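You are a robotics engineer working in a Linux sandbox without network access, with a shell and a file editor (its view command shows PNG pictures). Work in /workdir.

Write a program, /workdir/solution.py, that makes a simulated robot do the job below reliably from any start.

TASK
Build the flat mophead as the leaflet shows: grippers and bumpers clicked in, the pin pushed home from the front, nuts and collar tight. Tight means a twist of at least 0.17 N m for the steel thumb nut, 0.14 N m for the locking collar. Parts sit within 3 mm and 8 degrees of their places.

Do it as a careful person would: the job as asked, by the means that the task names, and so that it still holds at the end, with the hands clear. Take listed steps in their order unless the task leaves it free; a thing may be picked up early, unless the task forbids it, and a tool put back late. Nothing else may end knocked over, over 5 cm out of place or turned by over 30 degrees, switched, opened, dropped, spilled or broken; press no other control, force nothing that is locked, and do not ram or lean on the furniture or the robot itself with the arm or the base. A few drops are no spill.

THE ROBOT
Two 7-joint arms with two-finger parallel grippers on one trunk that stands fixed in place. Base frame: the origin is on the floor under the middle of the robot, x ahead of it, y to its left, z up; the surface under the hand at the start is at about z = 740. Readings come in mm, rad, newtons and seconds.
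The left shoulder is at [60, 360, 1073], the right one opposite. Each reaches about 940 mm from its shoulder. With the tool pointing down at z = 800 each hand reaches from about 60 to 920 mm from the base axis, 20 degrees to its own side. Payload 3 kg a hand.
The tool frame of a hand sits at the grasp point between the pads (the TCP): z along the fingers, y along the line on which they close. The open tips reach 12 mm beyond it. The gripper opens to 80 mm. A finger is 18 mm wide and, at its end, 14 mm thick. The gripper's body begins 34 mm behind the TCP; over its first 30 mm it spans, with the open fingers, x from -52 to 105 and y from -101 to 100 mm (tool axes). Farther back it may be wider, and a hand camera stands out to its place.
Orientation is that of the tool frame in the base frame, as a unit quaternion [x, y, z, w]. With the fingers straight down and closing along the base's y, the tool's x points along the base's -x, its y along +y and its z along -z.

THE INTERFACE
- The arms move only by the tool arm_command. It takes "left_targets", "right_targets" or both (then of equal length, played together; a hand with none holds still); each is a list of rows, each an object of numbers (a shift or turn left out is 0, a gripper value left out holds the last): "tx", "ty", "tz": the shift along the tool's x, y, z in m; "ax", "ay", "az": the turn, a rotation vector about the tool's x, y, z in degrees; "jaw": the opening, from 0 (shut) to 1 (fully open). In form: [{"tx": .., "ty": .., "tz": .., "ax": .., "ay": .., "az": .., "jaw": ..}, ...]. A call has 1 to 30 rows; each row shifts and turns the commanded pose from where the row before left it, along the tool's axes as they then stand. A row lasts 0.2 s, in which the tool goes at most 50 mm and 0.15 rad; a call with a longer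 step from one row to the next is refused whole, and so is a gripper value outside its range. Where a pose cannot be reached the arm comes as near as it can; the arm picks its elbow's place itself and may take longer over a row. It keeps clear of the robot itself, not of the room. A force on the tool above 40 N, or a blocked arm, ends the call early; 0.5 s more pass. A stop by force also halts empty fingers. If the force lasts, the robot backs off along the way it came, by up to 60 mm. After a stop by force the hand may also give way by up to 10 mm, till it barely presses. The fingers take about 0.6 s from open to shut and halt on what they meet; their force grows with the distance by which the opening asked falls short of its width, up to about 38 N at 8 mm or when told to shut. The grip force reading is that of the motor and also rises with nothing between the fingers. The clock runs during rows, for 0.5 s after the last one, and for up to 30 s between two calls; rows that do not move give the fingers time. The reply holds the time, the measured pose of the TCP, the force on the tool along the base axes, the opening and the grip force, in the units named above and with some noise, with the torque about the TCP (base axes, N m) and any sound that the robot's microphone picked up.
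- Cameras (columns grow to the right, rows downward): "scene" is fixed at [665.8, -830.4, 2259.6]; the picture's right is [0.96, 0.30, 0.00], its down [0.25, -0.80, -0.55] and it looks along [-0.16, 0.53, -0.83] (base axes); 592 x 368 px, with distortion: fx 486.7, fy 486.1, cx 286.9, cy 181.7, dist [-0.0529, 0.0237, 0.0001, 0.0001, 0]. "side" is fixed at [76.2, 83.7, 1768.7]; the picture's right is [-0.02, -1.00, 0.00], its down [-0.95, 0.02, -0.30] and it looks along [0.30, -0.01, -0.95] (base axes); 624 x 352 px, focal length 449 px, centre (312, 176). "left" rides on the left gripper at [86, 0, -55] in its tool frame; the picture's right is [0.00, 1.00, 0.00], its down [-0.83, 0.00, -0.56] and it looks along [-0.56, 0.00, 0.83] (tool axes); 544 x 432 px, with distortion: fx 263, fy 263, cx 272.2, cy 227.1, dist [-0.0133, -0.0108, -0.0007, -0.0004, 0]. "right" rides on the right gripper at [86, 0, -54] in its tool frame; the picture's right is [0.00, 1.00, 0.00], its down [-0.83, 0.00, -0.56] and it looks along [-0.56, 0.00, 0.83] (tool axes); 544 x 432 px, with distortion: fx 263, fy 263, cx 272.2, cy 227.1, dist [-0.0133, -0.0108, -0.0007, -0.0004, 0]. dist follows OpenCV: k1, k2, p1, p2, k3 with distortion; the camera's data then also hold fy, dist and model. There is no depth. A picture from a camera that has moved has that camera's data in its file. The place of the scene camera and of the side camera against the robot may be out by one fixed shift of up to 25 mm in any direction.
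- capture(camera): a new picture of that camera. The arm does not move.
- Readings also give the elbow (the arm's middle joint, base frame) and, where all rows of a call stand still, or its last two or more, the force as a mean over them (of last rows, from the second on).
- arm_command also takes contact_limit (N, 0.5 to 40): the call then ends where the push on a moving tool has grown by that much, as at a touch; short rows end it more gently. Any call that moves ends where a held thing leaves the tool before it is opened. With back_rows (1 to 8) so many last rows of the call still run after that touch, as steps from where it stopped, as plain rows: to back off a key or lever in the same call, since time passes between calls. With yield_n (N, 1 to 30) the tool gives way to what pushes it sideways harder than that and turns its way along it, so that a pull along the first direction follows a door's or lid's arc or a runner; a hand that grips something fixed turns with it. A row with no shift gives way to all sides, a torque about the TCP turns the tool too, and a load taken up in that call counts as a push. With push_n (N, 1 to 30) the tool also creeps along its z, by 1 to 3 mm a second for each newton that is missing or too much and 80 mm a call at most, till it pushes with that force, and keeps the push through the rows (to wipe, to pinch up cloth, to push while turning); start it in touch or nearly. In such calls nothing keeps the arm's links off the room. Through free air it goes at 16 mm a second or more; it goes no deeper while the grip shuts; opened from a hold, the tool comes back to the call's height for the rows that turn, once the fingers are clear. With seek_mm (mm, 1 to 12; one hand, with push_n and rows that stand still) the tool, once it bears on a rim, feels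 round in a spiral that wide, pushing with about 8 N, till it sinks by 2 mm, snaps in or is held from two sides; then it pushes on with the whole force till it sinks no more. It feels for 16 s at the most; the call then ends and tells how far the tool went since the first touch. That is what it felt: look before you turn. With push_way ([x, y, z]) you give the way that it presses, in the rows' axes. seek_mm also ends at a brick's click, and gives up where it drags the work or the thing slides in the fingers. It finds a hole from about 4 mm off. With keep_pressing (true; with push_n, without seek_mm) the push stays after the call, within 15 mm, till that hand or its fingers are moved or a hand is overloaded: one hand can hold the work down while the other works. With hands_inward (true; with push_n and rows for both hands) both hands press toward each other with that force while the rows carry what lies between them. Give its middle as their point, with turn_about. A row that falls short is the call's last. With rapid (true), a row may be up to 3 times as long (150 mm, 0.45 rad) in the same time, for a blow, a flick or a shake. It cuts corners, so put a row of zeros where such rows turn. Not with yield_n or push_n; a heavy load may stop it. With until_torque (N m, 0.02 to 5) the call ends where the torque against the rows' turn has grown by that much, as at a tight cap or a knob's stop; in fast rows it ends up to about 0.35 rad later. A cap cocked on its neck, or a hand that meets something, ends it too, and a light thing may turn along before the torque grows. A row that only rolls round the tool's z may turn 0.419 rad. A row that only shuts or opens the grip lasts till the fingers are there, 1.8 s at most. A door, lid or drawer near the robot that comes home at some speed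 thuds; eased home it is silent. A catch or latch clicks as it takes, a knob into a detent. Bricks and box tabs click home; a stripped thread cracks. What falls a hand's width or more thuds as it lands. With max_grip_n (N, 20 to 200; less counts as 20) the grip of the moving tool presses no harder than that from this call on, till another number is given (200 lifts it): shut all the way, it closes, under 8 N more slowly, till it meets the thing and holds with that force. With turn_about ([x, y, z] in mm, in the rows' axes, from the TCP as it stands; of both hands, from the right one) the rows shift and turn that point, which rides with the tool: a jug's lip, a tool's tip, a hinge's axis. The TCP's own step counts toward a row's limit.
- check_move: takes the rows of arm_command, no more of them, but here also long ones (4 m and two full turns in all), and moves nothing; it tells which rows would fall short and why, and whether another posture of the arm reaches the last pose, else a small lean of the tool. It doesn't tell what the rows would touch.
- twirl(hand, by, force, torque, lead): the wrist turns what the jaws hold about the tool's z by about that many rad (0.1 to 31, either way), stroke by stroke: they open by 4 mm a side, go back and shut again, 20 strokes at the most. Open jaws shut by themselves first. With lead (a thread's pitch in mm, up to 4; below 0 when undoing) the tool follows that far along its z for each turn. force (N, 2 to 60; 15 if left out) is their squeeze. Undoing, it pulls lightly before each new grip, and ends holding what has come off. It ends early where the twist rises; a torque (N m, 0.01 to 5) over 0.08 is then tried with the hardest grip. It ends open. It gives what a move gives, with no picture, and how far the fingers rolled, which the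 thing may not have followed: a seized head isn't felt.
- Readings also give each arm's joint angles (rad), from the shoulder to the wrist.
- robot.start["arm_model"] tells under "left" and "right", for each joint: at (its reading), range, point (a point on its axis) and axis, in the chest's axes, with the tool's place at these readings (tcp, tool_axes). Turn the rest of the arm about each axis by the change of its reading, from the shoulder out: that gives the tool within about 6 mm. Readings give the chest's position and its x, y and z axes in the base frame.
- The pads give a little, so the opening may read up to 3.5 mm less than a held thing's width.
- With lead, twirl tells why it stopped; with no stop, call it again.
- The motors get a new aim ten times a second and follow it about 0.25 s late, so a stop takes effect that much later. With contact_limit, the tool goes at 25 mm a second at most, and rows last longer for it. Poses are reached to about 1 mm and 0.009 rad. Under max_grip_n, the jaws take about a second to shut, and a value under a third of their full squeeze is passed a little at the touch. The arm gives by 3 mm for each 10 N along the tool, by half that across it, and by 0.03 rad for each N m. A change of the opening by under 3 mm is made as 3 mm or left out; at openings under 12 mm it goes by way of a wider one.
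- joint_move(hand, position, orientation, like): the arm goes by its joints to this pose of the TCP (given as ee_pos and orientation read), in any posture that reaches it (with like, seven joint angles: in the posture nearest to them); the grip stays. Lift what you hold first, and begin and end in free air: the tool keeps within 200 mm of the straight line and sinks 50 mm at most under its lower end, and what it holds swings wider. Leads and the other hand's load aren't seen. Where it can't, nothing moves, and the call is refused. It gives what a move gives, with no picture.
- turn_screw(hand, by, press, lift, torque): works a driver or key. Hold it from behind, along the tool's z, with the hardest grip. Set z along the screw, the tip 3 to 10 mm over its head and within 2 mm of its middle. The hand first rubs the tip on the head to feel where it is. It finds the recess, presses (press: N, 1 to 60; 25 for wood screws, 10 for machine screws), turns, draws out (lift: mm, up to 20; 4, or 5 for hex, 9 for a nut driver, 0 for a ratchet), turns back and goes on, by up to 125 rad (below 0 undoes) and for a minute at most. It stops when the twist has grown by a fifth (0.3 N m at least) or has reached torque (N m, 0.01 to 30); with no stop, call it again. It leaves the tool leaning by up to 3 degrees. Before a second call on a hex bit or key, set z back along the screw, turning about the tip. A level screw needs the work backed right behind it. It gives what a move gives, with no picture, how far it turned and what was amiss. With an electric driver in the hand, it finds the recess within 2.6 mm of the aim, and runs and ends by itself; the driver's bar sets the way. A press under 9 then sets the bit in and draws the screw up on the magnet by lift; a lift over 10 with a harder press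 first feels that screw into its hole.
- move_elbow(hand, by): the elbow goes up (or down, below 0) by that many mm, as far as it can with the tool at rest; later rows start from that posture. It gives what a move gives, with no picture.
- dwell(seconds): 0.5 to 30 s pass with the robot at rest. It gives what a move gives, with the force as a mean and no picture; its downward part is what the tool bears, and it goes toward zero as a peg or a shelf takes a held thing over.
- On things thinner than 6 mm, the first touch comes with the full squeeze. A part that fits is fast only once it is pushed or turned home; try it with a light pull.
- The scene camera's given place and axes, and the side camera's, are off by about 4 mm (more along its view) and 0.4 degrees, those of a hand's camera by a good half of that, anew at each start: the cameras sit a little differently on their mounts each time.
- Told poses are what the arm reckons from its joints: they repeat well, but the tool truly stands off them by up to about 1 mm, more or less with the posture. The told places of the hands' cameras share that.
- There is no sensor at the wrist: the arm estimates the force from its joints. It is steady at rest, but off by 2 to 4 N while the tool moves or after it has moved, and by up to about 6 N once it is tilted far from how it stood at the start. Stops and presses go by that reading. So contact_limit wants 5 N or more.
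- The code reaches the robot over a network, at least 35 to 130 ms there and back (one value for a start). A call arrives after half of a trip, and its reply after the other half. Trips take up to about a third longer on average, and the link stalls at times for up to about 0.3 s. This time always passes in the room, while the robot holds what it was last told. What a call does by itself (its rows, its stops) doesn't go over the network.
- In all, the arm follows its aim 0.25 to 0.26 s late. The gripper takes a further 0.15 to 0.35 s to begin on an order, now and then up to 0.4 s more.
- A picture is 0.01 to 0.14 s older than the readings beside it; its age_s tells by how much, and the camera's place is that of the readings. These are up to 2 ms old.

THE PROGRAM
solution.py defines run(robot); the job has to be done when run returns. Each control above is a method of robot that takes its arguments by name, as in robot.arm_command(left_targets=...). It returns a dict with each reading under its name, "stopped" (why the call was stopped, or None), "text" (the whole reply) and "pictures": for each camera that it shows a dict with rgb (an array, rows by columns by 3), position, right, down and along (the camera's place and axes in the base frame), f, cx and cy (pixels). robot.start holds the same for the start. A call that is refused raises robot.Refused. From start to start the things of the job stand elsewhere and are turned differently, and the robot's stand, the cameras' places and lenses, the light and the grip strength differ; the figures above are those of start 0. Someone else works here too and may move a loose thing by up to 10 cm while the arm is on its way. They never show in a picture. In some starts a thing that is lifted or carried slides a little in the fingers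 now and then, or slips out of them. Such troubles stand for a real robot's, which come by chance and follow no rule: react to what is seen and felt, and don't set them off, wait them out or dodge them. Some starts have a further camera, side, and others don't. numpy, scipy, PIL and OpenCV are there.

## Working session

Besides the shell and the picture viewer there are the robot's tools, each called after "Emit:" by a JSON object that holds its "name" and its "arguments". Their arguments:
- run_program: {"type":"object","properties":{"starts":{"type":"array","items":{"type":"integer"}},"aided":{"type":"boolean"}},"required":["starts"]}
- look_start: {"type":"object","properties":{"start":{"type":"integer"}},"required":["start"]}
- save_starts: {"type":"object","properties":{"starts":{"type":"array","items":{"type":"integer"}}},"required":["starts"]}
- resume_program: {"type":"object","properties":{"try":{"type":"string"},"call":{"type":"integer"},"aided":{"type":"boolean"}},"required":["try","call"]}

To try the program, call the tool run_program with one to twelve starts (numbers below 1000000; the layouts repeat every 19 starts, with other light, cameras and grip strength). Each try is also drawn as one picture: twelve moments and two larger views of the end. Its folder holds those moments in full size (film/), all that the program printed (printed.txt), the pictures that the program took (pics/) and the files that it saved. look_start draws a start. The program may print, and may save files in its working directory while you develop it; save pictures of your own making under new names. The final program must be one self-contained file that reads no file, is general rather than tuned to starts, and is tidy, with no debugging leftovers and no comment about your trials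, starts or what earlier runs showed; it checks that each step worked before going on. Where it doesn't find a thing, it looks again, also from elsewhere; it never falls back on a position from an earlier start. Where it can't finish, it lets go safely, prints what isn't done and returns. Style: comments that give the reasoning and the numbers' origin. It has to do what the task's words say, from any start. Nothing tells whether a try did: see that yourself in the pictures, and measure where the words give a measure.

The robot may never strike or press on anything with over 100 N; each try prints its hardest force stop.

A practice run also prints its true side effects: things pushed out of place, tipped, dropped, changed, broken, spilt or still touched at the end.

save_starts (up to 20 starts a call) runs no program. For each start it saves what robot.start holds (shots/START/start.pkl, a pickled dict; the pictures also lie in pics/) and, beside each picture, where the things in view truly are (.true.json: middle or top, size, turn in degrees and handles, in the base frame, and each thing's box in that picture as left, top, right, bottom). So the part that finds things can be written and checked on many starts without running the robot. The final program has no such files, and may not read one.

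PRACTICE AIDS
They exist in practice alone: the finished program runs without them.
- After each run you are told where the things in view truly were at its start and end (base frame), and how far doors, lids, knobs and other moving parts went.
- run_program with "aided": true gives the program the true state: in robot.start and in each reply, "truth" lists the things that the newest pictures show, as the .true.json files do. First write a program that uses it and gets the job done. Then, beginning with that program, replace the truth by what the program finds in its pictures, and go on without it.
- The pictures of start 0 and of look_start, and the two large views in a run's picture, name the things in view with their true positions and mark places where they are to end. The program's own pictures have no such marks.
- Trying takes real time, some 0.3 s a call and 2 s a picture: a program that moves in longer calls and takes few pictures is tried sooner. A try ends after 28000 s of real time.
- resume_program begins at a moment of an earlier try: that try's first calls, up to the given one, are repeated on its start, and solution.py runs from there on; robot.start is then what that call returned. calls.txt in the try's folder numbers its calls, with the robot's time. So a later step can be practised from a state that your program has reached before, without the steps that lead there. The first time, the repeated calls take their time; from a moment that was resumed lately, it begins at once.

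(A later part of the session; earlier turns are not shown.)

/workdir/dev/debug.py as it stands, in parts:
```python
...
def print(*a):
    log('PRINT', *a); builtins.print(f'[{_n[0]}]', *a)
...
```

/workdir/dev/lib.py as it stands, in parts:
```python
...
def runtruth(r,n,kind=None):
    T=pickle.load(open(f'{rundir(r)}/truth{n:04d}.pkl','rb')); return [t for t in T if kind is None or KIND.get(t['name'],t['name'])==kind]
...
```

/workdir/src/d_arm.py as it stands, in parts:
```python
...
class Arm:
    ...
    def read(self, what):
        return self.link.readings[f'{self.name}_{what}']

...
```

```bash
cd /workdir; export OMP_NUM_THREADS=1; python3 dev/lg.py 56/224 400 530 '' 260 | grep -v '^[0-9]* FIT' | cut -c1-260 | head -120; cat dev/x_drop2.py; ls runs/056_start224 runs/056_start224/film
```

```text
400 take L 8 {cl: 8} (727.0 422.3 753.9 25.1 0.1) F[-0.3 1.3 1.9] w38.9
401 shut L 1 (727.0 422.3 753.9 25.1 0.1) F[-0.1 1.2 1.9] w28.6
403 grip L 2 (726.6 422.2 780.0 25.1 0.1) F[ 0.5 -0.6 1.1] w28.6
404 L 1 (726.5 422.2 804.6 25.1 0.1) F[ 0.1 -0.5 2.3] w28.6
405 L 12 (648.2 138.5 850.5 25.3 0.0) F[-0.3 -0.8 2.1] w32.5
405 PRINT Trouble in fitting clamp 1: DROP clamp.
405 STEP fitting clamp 1
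406 stand_clear L 1 (648.2 138.5 850.5 25.3 0.0) F[-0.3 -0.8 2.1] w38.6
407 stand_clear L 2 (648.1 138.3 901.5 25.3 0.0) F[0.7 0.5 1.2] w38.6
408 try_routes L J (440.3 370.2 1035.3 -0.0 19.6) F[ 0.1 -0.6 1.2] w38.6
409 try_routes L 1 {cl: 12} (439.4 369.8 1035.1 -0.1 20.5) F[-0.4 -0.4 0.7] w38.6
410 survey L 1 (439.5 369.8 1035.1 -0.1 20.5) F[-0.4 -0.4 0.6] w80.1
412 survey L J (439.7 249.6 1035.0 -0.0 32.1) F[-0.9 1.7 2. ] w80.1
414 survey L J (440.1 124.7 1035.1 -0.1 20.1) F[-1.5 0.8 2.5] w80.1
416 survey L J (670.6 125.7 1035.1 -0.1 20.2) F[-0.9 0.6 0.1] w80.1
418 survey L J (619.3 210.1 1035.2 0.2 0.3) F[ 0.2 -1.6 1.4] w80.1
420 survey L J (620.0 370.2 1035.6 0.0 0.2) F[-1. -1.5 0.4] w80.1
422 survey L J (670.0 370.5 1035.4 0.2 19.8) F[-0.9 0.3 2. ] w80.1
424 survey L J (440.1 370.0 1034.5 0.2 19.7) F[0.2 0 3.5] w80.1
425 survey R 1 (440.4 -369.8 1034.8 0.1 20.0) F[ 1.8 -0.8 0.7] w80.1
427 survey R J (440.0 -249.4 1035.8 0.0 32.1) F[ 1. -2.7 1.5] w80.1
429 survey R J (439.8 -125.7 1035.5 -0.2 20.1) F[ 1.2 -2.6 0.9] w80.1
431 survey R J (669.3 -125.0 1034.8 -0.2 20.1) F[ 2.8 -0.7 1.5] w80.1
433 survey R J (619.7 -210.0 1034.7 0.1 0.3) F[ 2.2 -1.2 0.3] w80.1
435 survey R J (620.2 -368.1 1034.5 0.1 0.3) F[ 1. -1.3 1.5] w80.1
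437 survey R J (670.4 -369.9 1034.6 0.1 19.9) F[ 0.8 -0.5 0.5] w80.1
439 survey R J (439.6 -370.2 1034.8 0.1 19.8) F[ 1. -2. 2.4] w80.1
439 SURVEY frame (641.5 85.4 740.0 -95.0 0.0) leaf (860.0 62.5 740.0 -91.5 0.0) ((452.5) (-442.5) (560.0)) {1: (585.0)} [(socket (809.1 -140.9 740.0 156.9 0.0)) (collar (752.1 -54.2 740.0 0.0 0.0)) (pin (503.3 134.0 751.4 -32.3 0.3)) (nut (552.8 -281.0 740.0 0
439 fix [(array([-0.5  0.09 -0.1 ]) array([-0.39 -0.14 4.92] dtype=float32)) (array([-1.28 2.22 1.45]) array([-0.34 -0.11 5.07] dtype=float32))]
439 STEP fitting clamp 1
439 PLAN clamp (clamp (57.3) left grasp (730.8 170.4 755.8 -165.0 0.2) w 16.3 seat None tool None tipped True (733.0 162.3 753.8 -62.4 90.0))
440 try_routes L J (730.9 170.1 870.5 -164.9 0.2) F[ 0.8 -0.9 3.6] w80.1
441 approach L 1 (731.1 170.2 870.9 -164.9 0.2) F[ 0.8 -0.8 3.6] w28.0
443 approach L 3 (731.0 171.3 801.3 -164.9 1.0) F[-0.7 -1.9 0.5] w28.0
445 take L 2 (732.4 171.0 786.2 -165.1 1.1) F[-0.7 -0.5 2.3] w28.0
446 take L 8 {cl: 8} (733.0 171.2 756.1 -164.7 1.0) F[ 0.6 -0.4 1.4] w28.0
447 shut L 1 (733.0 171.1 757.4 -164.3 0.6) F[ 0.7 -0.2 3.3] w9.5
447 PRINT Trouble in fitting clamp 1: the jaws shut on 9.5 mm not on the clamp.
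447 STEP fitting clamp 1
448 stand_clear L 1 (733.2 171.0 756.7 -164.3 0.6) F[-0.3 -0.6 1. ] w15.7
449 stand_clear L 2 (732.6 171.6 805.9 -164.3 0.6) F[-0.2 -0.7 -0.9] w15.7
450 try_routes L J (440.3 370.0 1034.6 0.1 19.9) F[0.3 0.2 1.5] w15.7
451 try_routes L 1 {cl: 12} (439.3 369.9 1035.5 -0.0 19.9) F[ 0.1 -0.1 1.7] w15.7
452 survey L 1 (439.4 369.8 1035.6 -0.0 19.8) F[0.1 0.1 1.8] w80.1 heard: thud thud thud
453 survey L J (410.2 324.4 1035.3 -0.0 19.8) F[-1.3 0.8 1.6] w80.1
455 survey L J (409.8 205.2 1034.6 -0.0 32.0) F[-0.5 0.7 1.8] w80.1
457 survey L J (409.6 79.8 1034.5 -0.2 20.1) F[0 2.2 0.4] w80.1
459 survey L J (639.9 79.8 1034.5 0.0 20.0) F[-1.2 -0.3 1.7] w80.1
461 survey L J (589.8 165.7 1035.1 0.2 0.3) F[ 0 -0.3 2.5] w80.1
463 survey L J (590.6 323.9 1034.3 -0.0 0.2) F[-0.3 -0.4 0.9] w80.1
465 survey L J (639.3 325.7 1035.0 0.2 19.9) F[-0.3 0.6 0.9] w80.1
467 survey L J (439.5 370.5 1035.1 0.2 19.8) F[0.4 1.3 2.9] w80.1
468 survey R J (409.0 -324.4 1035.3 0.0 19.8) F[ 2.8 -2.2 0.7] w80.1
470 survey R J (409.4 -205.8 1034.7 -0.1 31.9) F[ 1.5 -1.2 1.4] w80.1
472 survey R J (409.7 -79.9 1035.5 0.0 20.0) F[ 1.9 -2.1 0.2] w80.1
474 survey R J (639.9 -79.7 1035.5 0.1 20.1) F[ 0 -3. -0.4] w80.1
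476 survey R J (589.4 -165.3 1034.8 -0.0 0.2) F[1.8 0.5 0.4] w80.1
478 survey R J (589.9 -325.6 1034.9 -0.0 0.0) F[ 1.2 -0.5 0.1] w80.1
480 survey R J (639.8 -325.2 1035.2 -0.1 20.1) F[ 2.5 -2.3 0.8] w80.1
482 survey R J (439.6 -370.2 1035.4 -0.1 20.0) F[ 3.1 -0.9 2.3] w80.1
482 SURVEY frame (641.6 85.7 740.0 -95.0 0.0) leaf (860.0 65.0 740.0 -91.5 0.0) ((452.5) (-442.5) (560.0)) {1: (585.0)} [(socket (808.6 -140.2 740.0 -11.4 0.0)) (collar (751.9 -54.0 740.0 0.0 0.0)) (pin (503.4 133.5 750.3 -36.2 4.6)) (nut (553.4 -280.8 740.0 0
482 fix [(array([-0.5  0.09 -0.1 ]) array([-0.39 -0.14 4.92] dtype=float32)) (array([-1.28 2.22 1.45]) array([-0.34 -0.11 5.07] dtype=float32))]
482 STEP fitting clamp 1
482 PLAN clamp (clamp (75.5) left grasp (592.9 -61.1 760.4 -96.3 3.7) w 28.5 seat None tool None tipped True (594.4 -44.9 766.1 -96.3 3.7))
483 try_routes L J (593.3 -61.2 875.6 -96.3 3.7) F[-0.3 -0.3 1.2] w80.1
484 try_routes L 1 {cl: 12} (592.3 -61.3 875.5 -96.3 3.7) F[-0.1 -0.9 0.2] w80.1
485 approach L 1 (592.5 -61.1 875.3 -96.3 4.0) F[-0.4 -0.8 -0.4] w40.0
487 approach L 3 (599.3 -61.2 806.5 -95.3 7.0) F[-0.2 0.2 0.8] w40.0
489 take L 3 (600.4 -61.6 789.4 -98.9 7.3) F[-1.1 -1.5 2. ] w40.0
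490 take L 8 {cl: 8} (599.7 -61.4 780.1 -99.4 7.4) F[-0.7 0.2 1.3] w39.8 STOP5 touch
490 PRINT Trouble in fitting clamp 1: something is in the way at the clamp.
490 STEP fitting clamp 1
491 stand_clear L 1 (599.4 -61.4 780.3 -99.4 7.4) F[ 0.8 -0.7 0.8] w45.9
492 stand_clear L 2 (599.2 -61.6 829.2 -99.4 7.3) F[-1. -0.3 1.2] w45.9
493 try_routes L J (439.8 369.7 1035.1 0.1 19.7) F[-0.1 -0.2 1.5] w45.9
494 survey L 1 (440.0 369.7 1035.0 -0.0 19.8) F[ 0 -0.1 1.4] w79.8
496 survey L J (440.0 250.1 1034.8 -0.1 31.9) F[0.1 1.1 2.5] w79.8
498 survey L J (440.1 124.8 1034.4 0.1 20.0) F[0 1. 1.8] w79.8
500 survey L J (670.3 125.1 1034.8 0.0 20.0) F[-1.8 0.6 2.5] w79.8
502 survey L J (619.8 210.6 1035.2 0.2 0.3) F[ 0.7 -0.3 1. ] w79.8
504 survey L J (619.7 370.8 1035.7 0.2 0.2) F[ 0.6 -1.9 1.7] w79.8
506 survey L J (670.3 369.7 1035.1 -0.1 20.1) F[-1.5 1.9 1.2] w79.8
508 survey L J (440.0 370.1 1035.3 -0.0 19.9) F[-0.3 -0.8 1.9] w79.8
510 survey R J (439.4 -249.8 1034.6 0.3 31.8) F[ 1. -1.9 2. ] w80.1
512 survey R J (440.2 -124.7 1034.6 0.1 20.1) F[ 1.6 -2. 0.8] w80.1
514 survey R J (669.9 -125.2 1034.8 0.2 20.2) F[ 0.5 -0.8 0.9] w80.1
516 survey R J (619.9 -210.4 1035.3 -0.1 0.2) F[ 3.4 -0.3 0.5] w80.1
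518 survey R J (620.0 -368.3 1034.3 -0.1 0.2) F[ 0 -2. -0.3] w80.1
520 survey R J (669.5 -370.1 1034.6 -0.0 20.0) F[2.4 1.5 0.8] w80.1
522 survey R J (439.7 -370.0 1035.2 -0.0 19.9) F[ 3. -0.7 0.3] w80.1
522 SURVEY frame (641.9 85.1 740.0 -94.9 0.0) leaf (860.0 62.5 740.0 -91.5 0.0) ((452.5) (-442.5) (560.0)) {1: (585.0)} [(socket (808.9 -140.4 740.0 -11.8 0.0)) (collar (752.3 -54.2 740.0 0.0 0.0)) (pin (503.6 133.7 749.7 -31.9 3.6)) (nut (552.5 -281.1 740.0 -
522 fix [(array([-0.5  0.09 -0.1 ]) array([-0.39 -0.14 4.92] dtype=float32)) (array([-1.28 2.22 1.45]) array([-0.34 -0.11 5.07] dtype=float32))]
522 STEP fitting clamp 1
522 PLAN clamp (clamp (81.2) left grasp (864.9 277.5 782.9 17.2 19.6) w 16.3 seat None tool None tipped True (863.2 284.6 764.5 -72.9 86.6))
523 try_routes L J (865.1 277.1 897.7 17.2 19.5) F[-1.8 -1.4 2.1] w79.8
524 try_routes L 1 {cl: 12} (864.9 277.3 897.6 17.0 19.6) F[-1.7 -1.5 2.2] w79.8
525 approach L 1 (864.6 277.7 898.0 17.0 19.6) F[-1.1 -1.6 2.2] w28.0
526 PRINT Trouble in fitting clamp 1: the clamp is not where it was.
526 STEP fitting clamp 1
527 stand_clear L 1 (864.6 277.8 897.9 17.0 19.6) F[-1.1 -1.6 2.2] w34.2
528 stand_clear L 2 (864.5 277.5 947.6 17.0 19.6) F[-0.1 -1.8 -0.1] w34.2
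529 try_routes L J (440.0 370.0 1035.3 -0.1 19.9) F[0.2 0.3 0.8] w34.2
530 survey L 1 (439.9 370.1 1035.1 -0.1 20.0) F[0.1 0.3 0.9] w80.1

_mount = Job.mount; _dropped = Counter(); _rng = [None]
def _dropping(job, plan):
    arm, kind = plan.arm, plan.thing.kind
    if _rng[0] is None: _rng[0] = np.random.default_rng(int(abs(job.link.robot.start['pictures']['left']['rgb'].astype(int).sum()) % 100000))
    rng = _rng[0]
    if _dropped[kind] >= DROPS.get(kind, (0, 0))[0]: return _mount(job, plan)
    _dropped[kind] += 1
    if rng.uniform() > DROPS[kind][1]: return _mount(job, plan)
    goal = (job.bench.frame.pose @ plan.seat).p + (0, 0, PARTS[kind].entry + 45 + PARTS[kind].height)
    start = arm.pose.at_height(max(arm.pose.p[2], TABLE + 65))
    for extra in (0, 30, 60, 100):
        a, b = start.raised(extra), Pose(goal + (0, 0, extra * 0.5), start.R)
        if arm.side * b.p[1] < -100: b.p[1] = -100 * arm.side
        way = [Pose(a.p + (b.p - a.p) * s, a.R) for s in np.linspace(0, 1, 12)]
        boxes = hand(arm.width) + [Box((-45, 45), (-20, 20), (0, PARTS[kind].height + 3))]
        if min(job.bench.rooms(w, boxes).min() for w in way) > 5: break
    arm.go(a)
    n = max(3, int(norm(b.p - a.p) / 32)); k = int(rng.uniform(0.3, 0.95) * n)
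    rows = [as_row(a.to(Pose(a.p + (b.p - a.p) / n, a.R))) for _ in range(n)] + [dict(STILL) for _ in range(3)]
    rows[max(0, k - 2)]['jaw'] = (arm.width + 4) / 80
    arm.load = None
    arm.rows(rows)
    raise Trouble('DROP ' + kind)
Job.mount = _dropping
_td = Job.to_do
def _until(self):
    for name, step in _td(self):
        if UNTIL and UNTIL in name: return
        yield name, step
Job.to_do = _until
UNTIL = None
runs/056_start224:
bench0030.pkl
bench0077.pkl
bench0115.pkl
bench0120.pkl
bench0125.pkl
bench0130.pkl
bench0192.pkl
bench0198.pkl
bench0221.pkl
bench0245.pkl
bench0272.pkl
bench0311.pkl
bench0337.pkl
bench0365.pkl
bench0392.pkl
bench0439.pkl
bench0482.pkl
bench0522.pkl
bench0560.pkl
bench0584.pkl
bench0616.pkl
bench0619.pkl
bench0623.pkl
bench0657.pkl
bench0693.pkl
bench0723.pkl
bench0759.pkl
bench0789.pkl
bench0834.pkl
bench0838.pkl
bench0842.pkl
bench0845.pkl
calls.txt
film
film.png
fits.pkl
log.txt
pics
printed.txt
solution.py
truth0003.pkl
truth0005.pkl
truth0007.pkl
truth0009.pkl
truth0011.pkl
truth0013.pkl
truth0015.pkl
truth0017.pkl
truth0019.pkl
truth0021.pkl
truth0023.pkl
truth0025.pkl
truth0027.pkl
truth0029.pkl
truth0033.pkl
truth0035.pkl
truth0039.pkl
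truth0049.pkl
truth0051.pkl
truth0053.pkl
truth0055.pkl
truth0057.pkl
truth0059.pkl
truth0061.pkl
truth0064.pkl
truth0066.pkl
truth0068.pkl
truth0070.pkl
truth0072.pkl
truth0074.pkl
truth0076.pkl
truth0080.pkl
truth0082.pkl
truth0088.pkl
truth0090.pkl
truth0092.pkl
truth0094.pkl
truth0096.pkl
truth0098.pkl
truth0100.pkl
truth0102.pkl
truth0104.pkl
truth0106.pkl
truth0108.pkl
truth0110.pkl
truth0112.pkl
truth0114.pkl
truth0118.pkl
truth0120.pkl
truth0123.pkl
truth0125.pkl
truth0128.pkl
truth0130.pkl
truth0133.pkl
truth0135.pkl
truth0139.pkl
truth0146.pkl
truth0153.pkl
truth0155.pkl
truth0163.pkl
truth0165.pkl
truth0167.pkl
truth0169.pkl
truth0171.pkl
truth0173.pkl
truth0175.pkl
truth0179.pkl
truth0181.pkl
truth0183.pkl
truth0185.pkl
truth0187.pkl
truth0189.pkl
truth0191.pkl
truth0196.pkl
truth0198.pkl
truth0200.pkl
truth0202.pkl
truth0206.pkl
truth0210.pkl
truth0212.pkl
truth0225.pkl
truth0227.pkl
truth0231.pkl
truth0235.pkl
truth0237.pkl
truth0250.pkl
truth0252.pkl
truth0256.pkl
truth0261.pkl
truth0263.pkl
truth0277.pkl
truth0279.pkl
truth0283.pkl
truth0287.pkl
truth0289.pkl
truth0299.pkl
truth0317.pkl
truth0319.pkl
truth0323.pkl
truth0326.pkl
truth0328.pkl
truth0343.pkl
truth0345.pkl
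truth0349.pkl
truth0354.pkl
truth0356.pkl
truth0371.pkl
truth0373.pkl
truth0377.pkl
truth0381.pkl
truth0383.pkl
truth0392.pkl
truth0396.pkl
truth0398.pkl
truth0402.pkl
truth0411.pkl
truth0413.pkl
truth0415.pkl
truth0417.pkl
truth0419.pkl
truth0421.pkl
truth0423.pkl
truth0426.pkl
truth0428.pkl
truth0430.pkl
truth0432.pkl
truth0434.pkl
truth0436.pkl
truth0438.pkl
truth0442.pkl
truth0444.pkl
truth0454.pkl
truth0456.pkl
truth0458.pkl
truth0460.pkl
truth0462.pkl
truth0464.pkl
truth0466.pkl
truth0469.pkl
truth0471.pkl
truth0473.pkl
truth0475.pkl
truth0477.pkl
truth0479.pkl
truth0481.pkl
truth0486.pkl
truth0488.pkl
truth0495.pkl
truth0497.pkl
truth0499.pkl
truth0501.pkl
truth0503.pkl
truth0505.pkl
truth0507.pkl
truth0509.pkl
truth0511.pkl
truth0513.pkl
truth0515.pkl
truth0517.pkl
truth0519.pkl
truth0521.pkl
truth0526.pkl
truth0532.pkl
truth0534.pkl
truth0536.pkl
truth0538.pkl
truth0540.pkl
truth0542.pkl
truth0544.pkl
truth0547.pkl
truth0549.pkl
truth0551.pkl
truth0553.pkl
truth0555.pkl
truth0557.pkl
truth0559.pkl
truth0563.pkl
truth0565.pkl
truth0569.pkl
truth0574.pkl
truth0576.pkl
truth0584.pkl
truth0588.pkl
truth0590.pkl
truth0592.pkl
truth0594.pkl
truth0596.pkl
truth0598.pkl
truth0600.pkl
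truth0603.pkl
truth0605.pkl
truth0607.pkl
truth0609.pkl
truth0611.pkl
truth0613.pkl
truth0615.pkl
truth0619.pkl
truth0621.pkl
truth0623.pkl
truth0629.pkl
truth0631.pkl
truth0633.pkl
truth0635.pkl
truth0637.pkl
truth0639.pkl
truth0641.pkl
truth0644.pkl
truth0646.pkl
truth0648.pkl
truth0650.pkl
truth0652.pkl
truth0654.pkl
truth0656.pkl
truth0660.pkl
truth0666.pkl
truth0668.pkl
truth0670.pkl
truth0672.pkl
truth0674.pkl
truth0676.pkl
truth0678.pkl
truth0680.pkl
truth0682.pkl
truth0684.pkl
truth0686.pkl
truth0688.pkl
truth0690.pkl
truth0692.pkl
truth0695.pkl
truth0697.pkl
truth0699.pkl
truth0701.pkl
truth0703.pkl
truth0705.pkl
truth0707.pkl
truth0710.pkl
truth0712.pkl
truth0714.pkl
truth0716.pkl
truth0718.pkl
truth0720.pkl
truth0722.pkl
truth0727.pkl
truth0732.pkl
truth0734.pkl
truth0736.pkl
truth0738.pkl
truth0740.pkl
truth0742.pkl
truth0744.pkl
truth0746.pkl
truth0748.pkl
truth0750.pkl
truth0752.pkl
truth0754.pkl
truth0756.pkl
truth0758.pkl
truth0761.pkl
truth0763.pkl
truth0765.pkl
truth0767.pkl
truth0769.pkl
truth0771.pkl
truth0773.pkl
truth0776.pkl
truth0778.pkl
truth0780.pkl
truth0782.pkl
truth0784.pkl
truth0786.pkl
truth0788.pkl
truth0793.pkl
truth0795.pkl
truth0799.pkl
truth0807.pkl
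truth0809.pkl
truth0811.pkl
truth0813.pkl
truth0815.pkl
truth0817.pkl
truth0819.pkl
truth0821.pkl
truth0823.pkl
truth0825.pkl
truth0827.pkl
truth0829.pkl
truth0831.pkl
truth0833.pkl
truth0838.pkl
truth0840.pkl
truth0842.pkl
truth0845.pkl
truth0848.pkl
truth0850.pkl
v0003.pkl
v0005.pkl
v0007.pkl
v0009.pkl
v0011.pkl
v0013.pkl
v0015.pkl
v0017.pkl
v0019.pkl
v0021.pkl
v0023.pkl
v0025.pkl
v0027.pkl
v0029.pkl
v0033.pkl
v0035.pkl
v0039.pkl
v0049.pkl
v0051.pkl
v0053.pkl
v0055.pkl
v0057.pkl
v0059.pkl
v0061.pkl
v0064.pkl
v0066.pkl
v0068.pkl
v0070.pkl
v0072.pkl
v0074.pkl
v0076.pkl
v0080.pkl
v0082.pkl
v0088.pkl
v0090.pkl
v0092.pkl
v0094.pkl
v0096.pkl
v0098.pkl
v0100.pkl
v0102.pkl
v0104.pkl
v0106.pkl
v0108.pkl
v0110.pkl
v0112.pkl
v0114.pkl
v0118.pkl
v0120.pkl
v0123.pkl
v0125.pkl
v0128.pkl
v0130.pkl
v0133.pkl
v0135.pkl
v0139.pkl
v0146.pkl
v0153.pkl
v0155.pkl
v0163.pkl
v0165.pkl
v0167.pkl
v0169.pkl
v0171.pkl
v0173.pkl
v0175.pkl
v0179.pkl
v0181.pkl
v0183.pkl
v0185.pkl
v0187.pkl
v0189.pkl
v0191.pkl
v0196.pkl
v0198.pkl
v0200.pkl
v0202.pkl
v0206.pkl
v0210.pkl
v0212.pkl
v0225.pkl
v0227.pkl
v0231.pkl
v0235.pkl
v0237.pkl
v0250.pkl
v0252.pkl
v0256.pkl
v0261.pkl
v0263.pkl
v0277.pkl
v0279.pkl
v0283.pkl
v0287.pkl
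v0289.pkl
v0299.pkl
v0317.pkl
v0319.pkl
v0323.pkl
v0326.pkl
v0328.pkl
v0343.pkl
v0345.pkl
v0349.pkl
v0354.pkl
v0356.pkl
v0371.pkl
v0373.pkl
v0377.pkl
v0381.pkl
v0383.pkl
v0392.pkl
v0396.pkl
v0398.pkl
v0402.pkl
v0411.pkl
v0413.pkl
v0415.pkl
v0417.pkl
v0419.pkl
v0421.pkl
v0423.pkl
v0426.pkl
v0428.pkl
v0430.pkl
v0432.pkl
v0434.pkl
v0436.pkl
v0438.pkl
v0442.pkl
v0444.pkl
v0454.pkl
v0456.pkl
v0458.pkl
v0460.pkl
v0462.pkl
v0464.pkl
v0466.pkl
v0469.pkl
v0471.pkl
v0473.pkl
v0475.pkl
v0477.pkl
v0479.pkl
v0481.pkl
v0486.pkl
v0488.pkl
v0495.pkl
v0497.pkl
v0499.pkl
v0501.pkl
v0503.pkl
v0505.pkl
v0507.pkl
v0509.pkl
v0511.pkl
v0513.pkl
v0515.pkl
v0517.pkl
v0519.pkl
v0521.pkl
v0526.pkl
v0532.pkl
v0534.pkl
v0536.pkl
v0538.pkl
v0540.pkl
v0542.pkl
v0544.pkl
v0547.pkl
v0549.pkl
v0551.pkl
v0553.pkl
v0555.pkl
v0557.pkl
v0559.pkl
v0563.pkl
v0565.pkl
v0569.pkl
v0574.pkl
v0576.pkl
v0584.pkl
v0588.pkl
v0590.pkl
v0592.pkl
v0594.pkl
v0596.pkl
v0598.pkl
v0600.pkl
v0603.pkl
v0605.pkl
v0607.pkl
v0609.pkl
v0611.pkl
v0613.pkl
v0615.pkl
v0619.pkl
v0621.pkl
v0623.pkl
v0629.pkl
v0631.pkl
v0633.pkl
v0635.pkl
v0637.pkl
v0639.pkl
v0641.pkl
v0644.pkl
v0646.pkl
v0648.pkl
v0650.pkl
v0652.pkl
v0654.pkl
v0656.pkl
v0660.pkl
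v0666.pkl
v0668.pkl
v0670.pkl
v0672.pkl
v0674.pkl
v0676.pkl
v0678.pkl
v0680.pkl
v0682.pkl
v0684.pkl
v0686.pkl
v0688.pkl
v0690.pkl
v0692.pkl
v0695.pkl
v0697.pkl
v0699.pkl
v0701.pkl
v0703.pkl
v0705.pkl
v0707.pkl
v0710.pkl
v0712.pkl
v0714.pkl
v0716.pkl
v0718.pkl
v0720.pkl
v0722.pkl
v0727.pkl
v0732.pkl
v0734.pkl
v0736.pkl
v0738.pkl
v0740.pkl
v0742.pkl
v0744.pkl
v0746.pkl
v0748.pkl
v0750.pkl
v0752.pkl
v0754.pkl
v0756.pkl
v0758.pkl
v0761.pkl
v0763.pkl
v0765.pkl
v0767.pkl
v0769.pkl
v0771.pkl
v0773.pkl
v0776.pkl
v0778.pkl
v0780.pkl
v0782.pkl
v0784.pkl
v0786.pkl
v0788.pkl
v0793.pkl
v0795.pkl
v0799.pkl
v0807.pkl
v0809.pkl
v0811.pkl
v0813.pkl
v0815.pkl
v0817.pkl
v0819.pkl
v0821.pkl
v0823.pkl
v0825.pkl
v0827.pkl
v0829.pkl
v0831.pkl
v0833.pkl
v0838.pkl
v0840.pkl
v0842.pkl
v0845.pkl
v0848.pkl
v0850.pkl

runs/056_start224/film:
00_0s.png
01_23s.png
02_85s.png
03_141s.png
04_181s.png
05_357s.png
06_455s.png
07_623s.png
08_774s.png
09_996s.png
10_1382s.png
11_1522s.png
```

```bash
cd /workdir; cat dev/lib.py | head -80; cat dev/c1.py; cat dev/sh.py
```

```text
import sys,glob,pickle,os,json
for _f in sorted(glob.glob('/workdir/src/[a-w]_*.py')): exec(compile(open(_f).read(),_f,'exec'))
Pose.lean = property(lambda self: float(np.degrees(np.arccos(min(1.0, abs(self.R[2, 2]))))))
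Pose.__repr__ = lambda self: f'({self.p[0]:.1f}, {self.p[1]:.1f}, {self.p[2]:.1f}; yaw {self.yaw:.1f}, lean {self.lean:.1f})'
def overlay(v,fits,size=330,pad=12,name='',box=None):
    items=[(e,f.pose) for f in fits for e in f.edges if e.view is v]
    if box is None:
        px=np.vstack([v.project(P(e.points)) for e,P in items]) if items else np.array([[0,0],v.size])
        lo=np.maximum(px.min(0)-pad,0).astype(int); hi=np.minimum(px.max(0)+pad,v.size).astype(int)
    else: lo,hi=np.array(box[:2]),np.array(box[2:])
    scale=size/max(hi-lo)
    im=(255*(v.rgb[lo[1]:hi[1],lo[0]:hi[0],::-1]/255.)**0.7).astype(np.uint8)
    im=cv2.resize(im,None,fx=scale,fy=scale,interpolation=cv2.INTER_CUBIC)
    for e,P in items:
        for p,w in zip(v.project(P(e.points)),e.weight*(np.abs(e.misses(P))<1)):
            q=(p-lo+0.5)*scale-0.5; cv2.circle(im,tuple((q*4).round().astype(int)),4,(0,255,0) if w>0.3 else (0,0,255),-1,cv2.LINE_AA,2)
    im=cv2.rotate(im,cv2.ROTATE_180); o=np.zeros((size+2,size+2,3),np.uint8); o[:im.shape[0],:im.shape[1]]=im
    cv2.putText(o,name,(3,12),0,0.45,(255,255,255),1)
    return o
def tile(ims,cols,out='/workdir/pics/m1.png'):
    ims=list(ims)
    while len(ims)%cols: ims.append(ims[0]*0)
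    cv2.imwrite(out,np.vstack([np.hstack(ims[i:i+cols]) for i in range(0,len(ims),cols)]))
class FakeRobot:
    def __init__(s,i): s.start=pickle.load(open(f'/workdir/shots/{i}/start.pkl','rb'))
np.set_printoptions(precision=2, suppress=True, linewidth=200)
def loadv(f):
    rgb,p,R,focal,centre,dist,tp,tR=pickle.load(open(f,'rb'))
    v=View(dict(rgb=rgb,position=p,right=R[:,0],down=R[:,1],along=R[:,2],f=focal[0],fy=focal[1],cx=centre[0],cy=centre[1],dist=dist))
    v.tool=Pose(tp,tR); return v
def crops(files,box=(172,230,372,400),size=420,cols=3,gamma=0.7):
    ims=[]
    for f in files:
        v=loadv(f); im=(255*(v.rgb[box[1]:box[3],box[0]:box[2],::-1]/255.)**gamma).astype(np.uint8)
        s=size/im.shape[1]; im=cv2.rotate(cv2.resize(im,None,fx=s,fy=s,interpolation=cv2.INTER_CUBIC),cv2.ROTATE_180)
        cv2.putText(im,os.path.basename(f)[:-4],(3,12),0,0.45,(255,255,255),1); ims.append(im)
    tile(ims,cols)
KIND = {'bare mop frame': 'frame', 'cloth gripper': 'gripper', 'end bumper': 'bumper', 'swivel fork': 'fork', 'saddle clamp': 'clamp',
        'steel thumb nut': 'nut', 'pole socket': 'socket', 'pivot pin': 'pin', 'locking collar': 'collar'}
def survey_of(i):
    d=glob.glob(f'/workdir/runs/02[678]_start{i+19}')[0]
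    vs=[loadv(f) for f in sorted(glob.glob(d+'/v*.pkl'))]
    for v in vs: v.hand=[(fingers(80),v.tool,1.5)]
    return vs,pickle.load(open(d+'/truth.pkl','rb'))
def tint_of(vs):
    Q=mesh(np.arange(330,700,8),np.arange(-400,400,8),[740])
    return np.median(np.vstack([v.sample('log',v.project(Q[v.shows(Q)])[None])[0] for v in vs]),0)
def tinted(i):
    vs,T=survey_of(i)
    for grp in (vs[:4],vs[4:]):
        t=tint_of(grp)
        for v in grp: v.tint=t
    return vs,T
def bench_of(i,n=None):
    d=pickle.load(open(f'/tmp/bench{i}.pkl' if n is None else f'{rundir(i)}/bench{n:04d}.pkl','rb')); B=Bench(); B.built=[(k,PARTS[k].seats[j]) for k,j in d.get('built',[])]; B.top,B.walls=d['top'],d['walls']
    B.frame=Thing('frame',Pose(*d['frame']),B.assembly(),0); B.set_built(B.built); B.loose=[Thing(k,Pose(p,R)) for k,p,R in d['loose']]
    B.fixed=[Thing('leaflet',Pose(*d['leaf']),pad=8)]+[Thing('clutter',Pose(p,R),[Box((-h[0],h[0]),(-h[1],h[1]),(0,22))]) for p,R,h in d['clutter'] if all(norm((p-t.pose.p)[:2])>15 for t in B.loose if t.kind=='collar')]
    return B
def rundir(r):
    a,_,b=str(r).partition('/'); return glob.glob(f'/workdir/runs/{int(a):03d}_start{b or "*"}')[0]
def runview(r,n):
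    rgb,p,R,focal,centre,dist,tp,tR,w,tint,name,k,who=pickle.load(open(f'{rundir(r)}/v{n:04d}.pkl','rb'))
    v=View(dict(rgb=cv2.imdecode(rgb,1),position=p,right=R[:,0],down=R[:,1],along=R[:,2],f=focal[0],fy=focal[1],cx=centre[0],cy=centre[1],dist=dist),tint=tint)
    v.tool=Pose(tp,tR); v.hand=[(fingers(w),v.tool,1.5)]; v.who=who; v.name=name; v.w=w; return v
def runtruth(r,n,kind=None):
    T=pickle.load(open(f'{rundir(r)}/truth{n:04d}.pkl','rb')); return [t for t in T if kind is None or KIND.get(t['name'],t['name'])==kind]
def zoom(v,box,size=420,marks=(),name='',gamma=0.7):
    lo,hi=np.array(box[:2]),np.array(box[2:]); scale=size/max(hi-lo)
    im=(255*(v.rgb[lo[1]:hi[1],lo[0]:hi[0],::-1]/255.)**gamma).astype(np.uint8)
    im=cv2.resize(im,None,fx=scale,fy=scale,interpolation=cv2.INTER_CUBIC)
    for px,ws in marks:
        for p,w in zip(px,ws):
            q=(p-lo+0.5)*scale-0.5; cv2.circle(im,tuple((q*4).round().astype(int)),4,(0,255,0) if w>0.3 else (0,0,255),-1,cv2.LINE_AA,2)
    im=cv2.rotate(im,cv2.ROTATE_180); o=np.zeros((size+2,size+2,3),np.uint8); o[:im.shape[0],:im.shape[1]]=im
    cv2.putText(o,name,(3,12),0,0.45,(255,255,255),1); return o
def surveys_of(r):
    out=[]; cur=[]
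    for f in sorted(glob.glob(rundir(r)+'/v0*.pkl')):
        n=int(f[-8:-4]); who=pickle.load(open(f,'rb'))[-1]
        if who.startswith('survey'):
# c1.py RUN:call:x,y,z ... zoom on a place in a view
exec(open('/workdir/dev/lib.py').read())
ims=[]
for a in sys.argv[1:]:
    r,n,c,*rest=a.split(':'); n=max(int(f[-8:-4]) for f in glob.glob(rundir(r)+"/v0*.pkl") if int(f[-8:-4])<=int(n)); v=runview(r,n); h=int(rest[0]) if rest else 60
    px=np.clip(v.project(np.array(eval(c),float)).astype(int),h,v.size-h)
    ims.append(zoom(v,(*(px-h),*(px+h)),400,[],f'{r}:{n}',0.6))
tile(ims,3)
# sh.py RUN:n:kind[:index] ... the view with the truth of that kind marked, and the best fit made there
exec(open('/workdir/dev/lib.py').read())
ims=[]
for a in sys.argv[1:]:
    r,n,kind,*rest=a.split(':'); n=max(int(f[-8:-4]) for f in glob.glob(rundir(r)+"/v0*.pkl") if int(f[-8:-4])<=int(n)); v=runview(r,n); h=int(rest[0]) if rest else 70
    T=runtruth(r,n,kind); 
    if len(rest)>1: c=np.array(eval(rest[1]),float)
    else: c=np.array(min(T,key=lambda t:norm((v.tool.p-t['centre'])[:2]))['centre'])
    print(a,[(t['centre'],t.get('tilt')) for t in T])
    px=np.clip(v.project(c).astype(int),h,v.size-h)
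    F=[f for f in pickle.load(open(rundir(r)+'/fits.pkl','rb')) if f[0]==n and f[1]==kind]
    marks=max(F,key=lambda f:f[5])[6] if F else []
    ims.append(zoom(v,(*(px-h),*(px+h)),300,marks,a[:24]))
tile(ims,4)
```

```bash
cd /workdir; export OMP_NUM_THREADS=1; python3 - <<'E'
exec(open('/workdir/dev/lib.py').read())
for n in (438,442,444,454,456,458,460):
    print(n,[(t['centre'],t.get('tilt'),t.get('turn')) for t in runtruth('56/224',n,'clamp')])
E
python3 dev/c1.py 56/224:442:733,165,750:70 56/224:444:733,165,750:90 56/224:460:733,165,750:50; python3 dev/lg.py 56/224 439 448 'FIT' 200; grep -n "def stand_clear" -A28 src/*.py
```

```text
438 [([731.0, 172.0, 754.0], 90, None), ([579.0, -151.0, 748.0], 0, None)]
442 [([731.0, 172.0, 754.0], 90, None), ([579.0, -151.0, 748.0], 0, None)]
444 [([731.0, 172.0, 754.0], 90, None), ([579.0, -151.0, 748.0], 0, None)]
454 [([167.0, 458.0, 8.0], 180, None), ([579.0, -151.0, 748.0], 0, None)]
456 [([167.0, 458.0, 8.0], 180, None), ([579.0, -151.0, 748.0], 0, None)]
458 [([167.0, 458.0, 8.0], 180, None), ([579.0, -151.0, 748.0], 0, None)]
460 [([167.0, 458.0, 8.0], 180, None), ([579.0, -151.0, 748.0], 0, None)]
442 FIT refit clamp (734.4 163.0 754.9 102.2 89.7) 0.76 n 86 d [ 1.58 -1.11 0.24 0.24 0.05 5.9 ]
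442 FIT refit clamp (733.5 162.8 754.3 -31.5 89.3) 0.77 n 86 d [ 0.67 -0.46 0.32 0.63 -0.09 -0.52]
442 FIT refit clamp (734.4 163.0 754.9 -77.7 89.7) 0.75 n 86 d [-1.57 1.08 0.23 -0.23 -0.04 5.9 ]
442 FIT refit clamp (733.5 162.8 754.3 144.8 89.3) 0.77 n 86 d [-0.66 0.45 0.33 -0.64 0.09 -0.63]
444 FIT refit clamp (734.8 163.1 754.4 -63.8 89.8) 0.76 n 204 d [ 1.58 -0.64 -0.09 -0.52 -0.11 -0.07]
444 FIT refit clamp (733.6 162.8 754.0 -55.4 89.5) 0.75 n 202 d [ 0.33 -0.26 0 -0.12 -0.2 -0.84]
444 FIT refit clamp (734.8 163.1 754.3 118.1 89.8) 0.76 n 204 d [-1.58 0.62 -0.09 0.49 0.11 -0.09]
444 FIT refit clamp (733.6 162.8 754.0 124.6 89.5) 0.75 n 202 d [-0.33 0.26 0 0.12 0.2 -0.84]
444 FIT approach held (734.9 162.9 754.3 -63.8 89.8) 0.52 n 8 d [ 0.04 0.02 -0.14 0 0 0 ]
444 FIT approach held (730.4 179.2 754.4 116.2 89.8) 0.62 n 8 d [0 0 0.07 0 0 0 ]
src/g_job.py:563:    def stand_clear(self, anywhere=False):
src/g_job.py-564-        """Lays what is held at a free place, or just where it is, and takes the hands away."""
src/g_job.py-565-        for arm in sorted(self.arms, key=lambda arm: arm.pose.p[2]):
src/g_job.py-566-            if arm.load and arm.width > 8:
src/g_job.py-567-                if not anywhere:
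src/g_job.py-568-                    arm.feel(arm.pose.at_height(max(arm.pose.p[2], TABLE + 110)), 15, 5)
src/g_job.py-569-                    self.travel(arm, (self.planner.putting_down(arm) @ arm.inhand.inv).raised(60))
src/g_job.py-570-                self.set_down(arm)
src/g_job.py-571-            arm.load = None
src/g_job.py-572-            if arm.pose.p[2] < TABLE + 160:
src/g_job.py-573-                arm.jaw(arm.width + 6)
src/g_job.py-574-                arm.line(arm.pose.raised(50))
src/g_job.py-575-            self.park(arm)
src/g_job.py-576-
src/g_job.py-577-    def work(self):
src/g_job.py-578-        """Does step after step. After a trouble it clears the hands, looks round anew and sees what remains."""
src/g_job.py-579-        troubles, in_doubt = Counter(), True
src/g_job.py-580-        while True:
src/g_job.py-581-            name, step = next(self.to_do(), (None, None))
src/g_job.py-582-            if step is None or troubles[name] == TRIES:
src/g_job.py-583-                return
src/g_job.py-584-            try:
src/g_job.py-585-                if in_doubt:
src/g_job.py-586-                    self.stand_clear(anywhere=troubles[name] > 3)
src/g_job.py-587-                    self.survey(0.04 * np.clip(troubles[name] - 1, 0, 4))
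src/g_job.py-588-                else:
src/g_job.py-589-                    step()
src/g_job.py-590-                    self.bench.handled.clear()
src/g_job.py-591-                in_doubt = False
```

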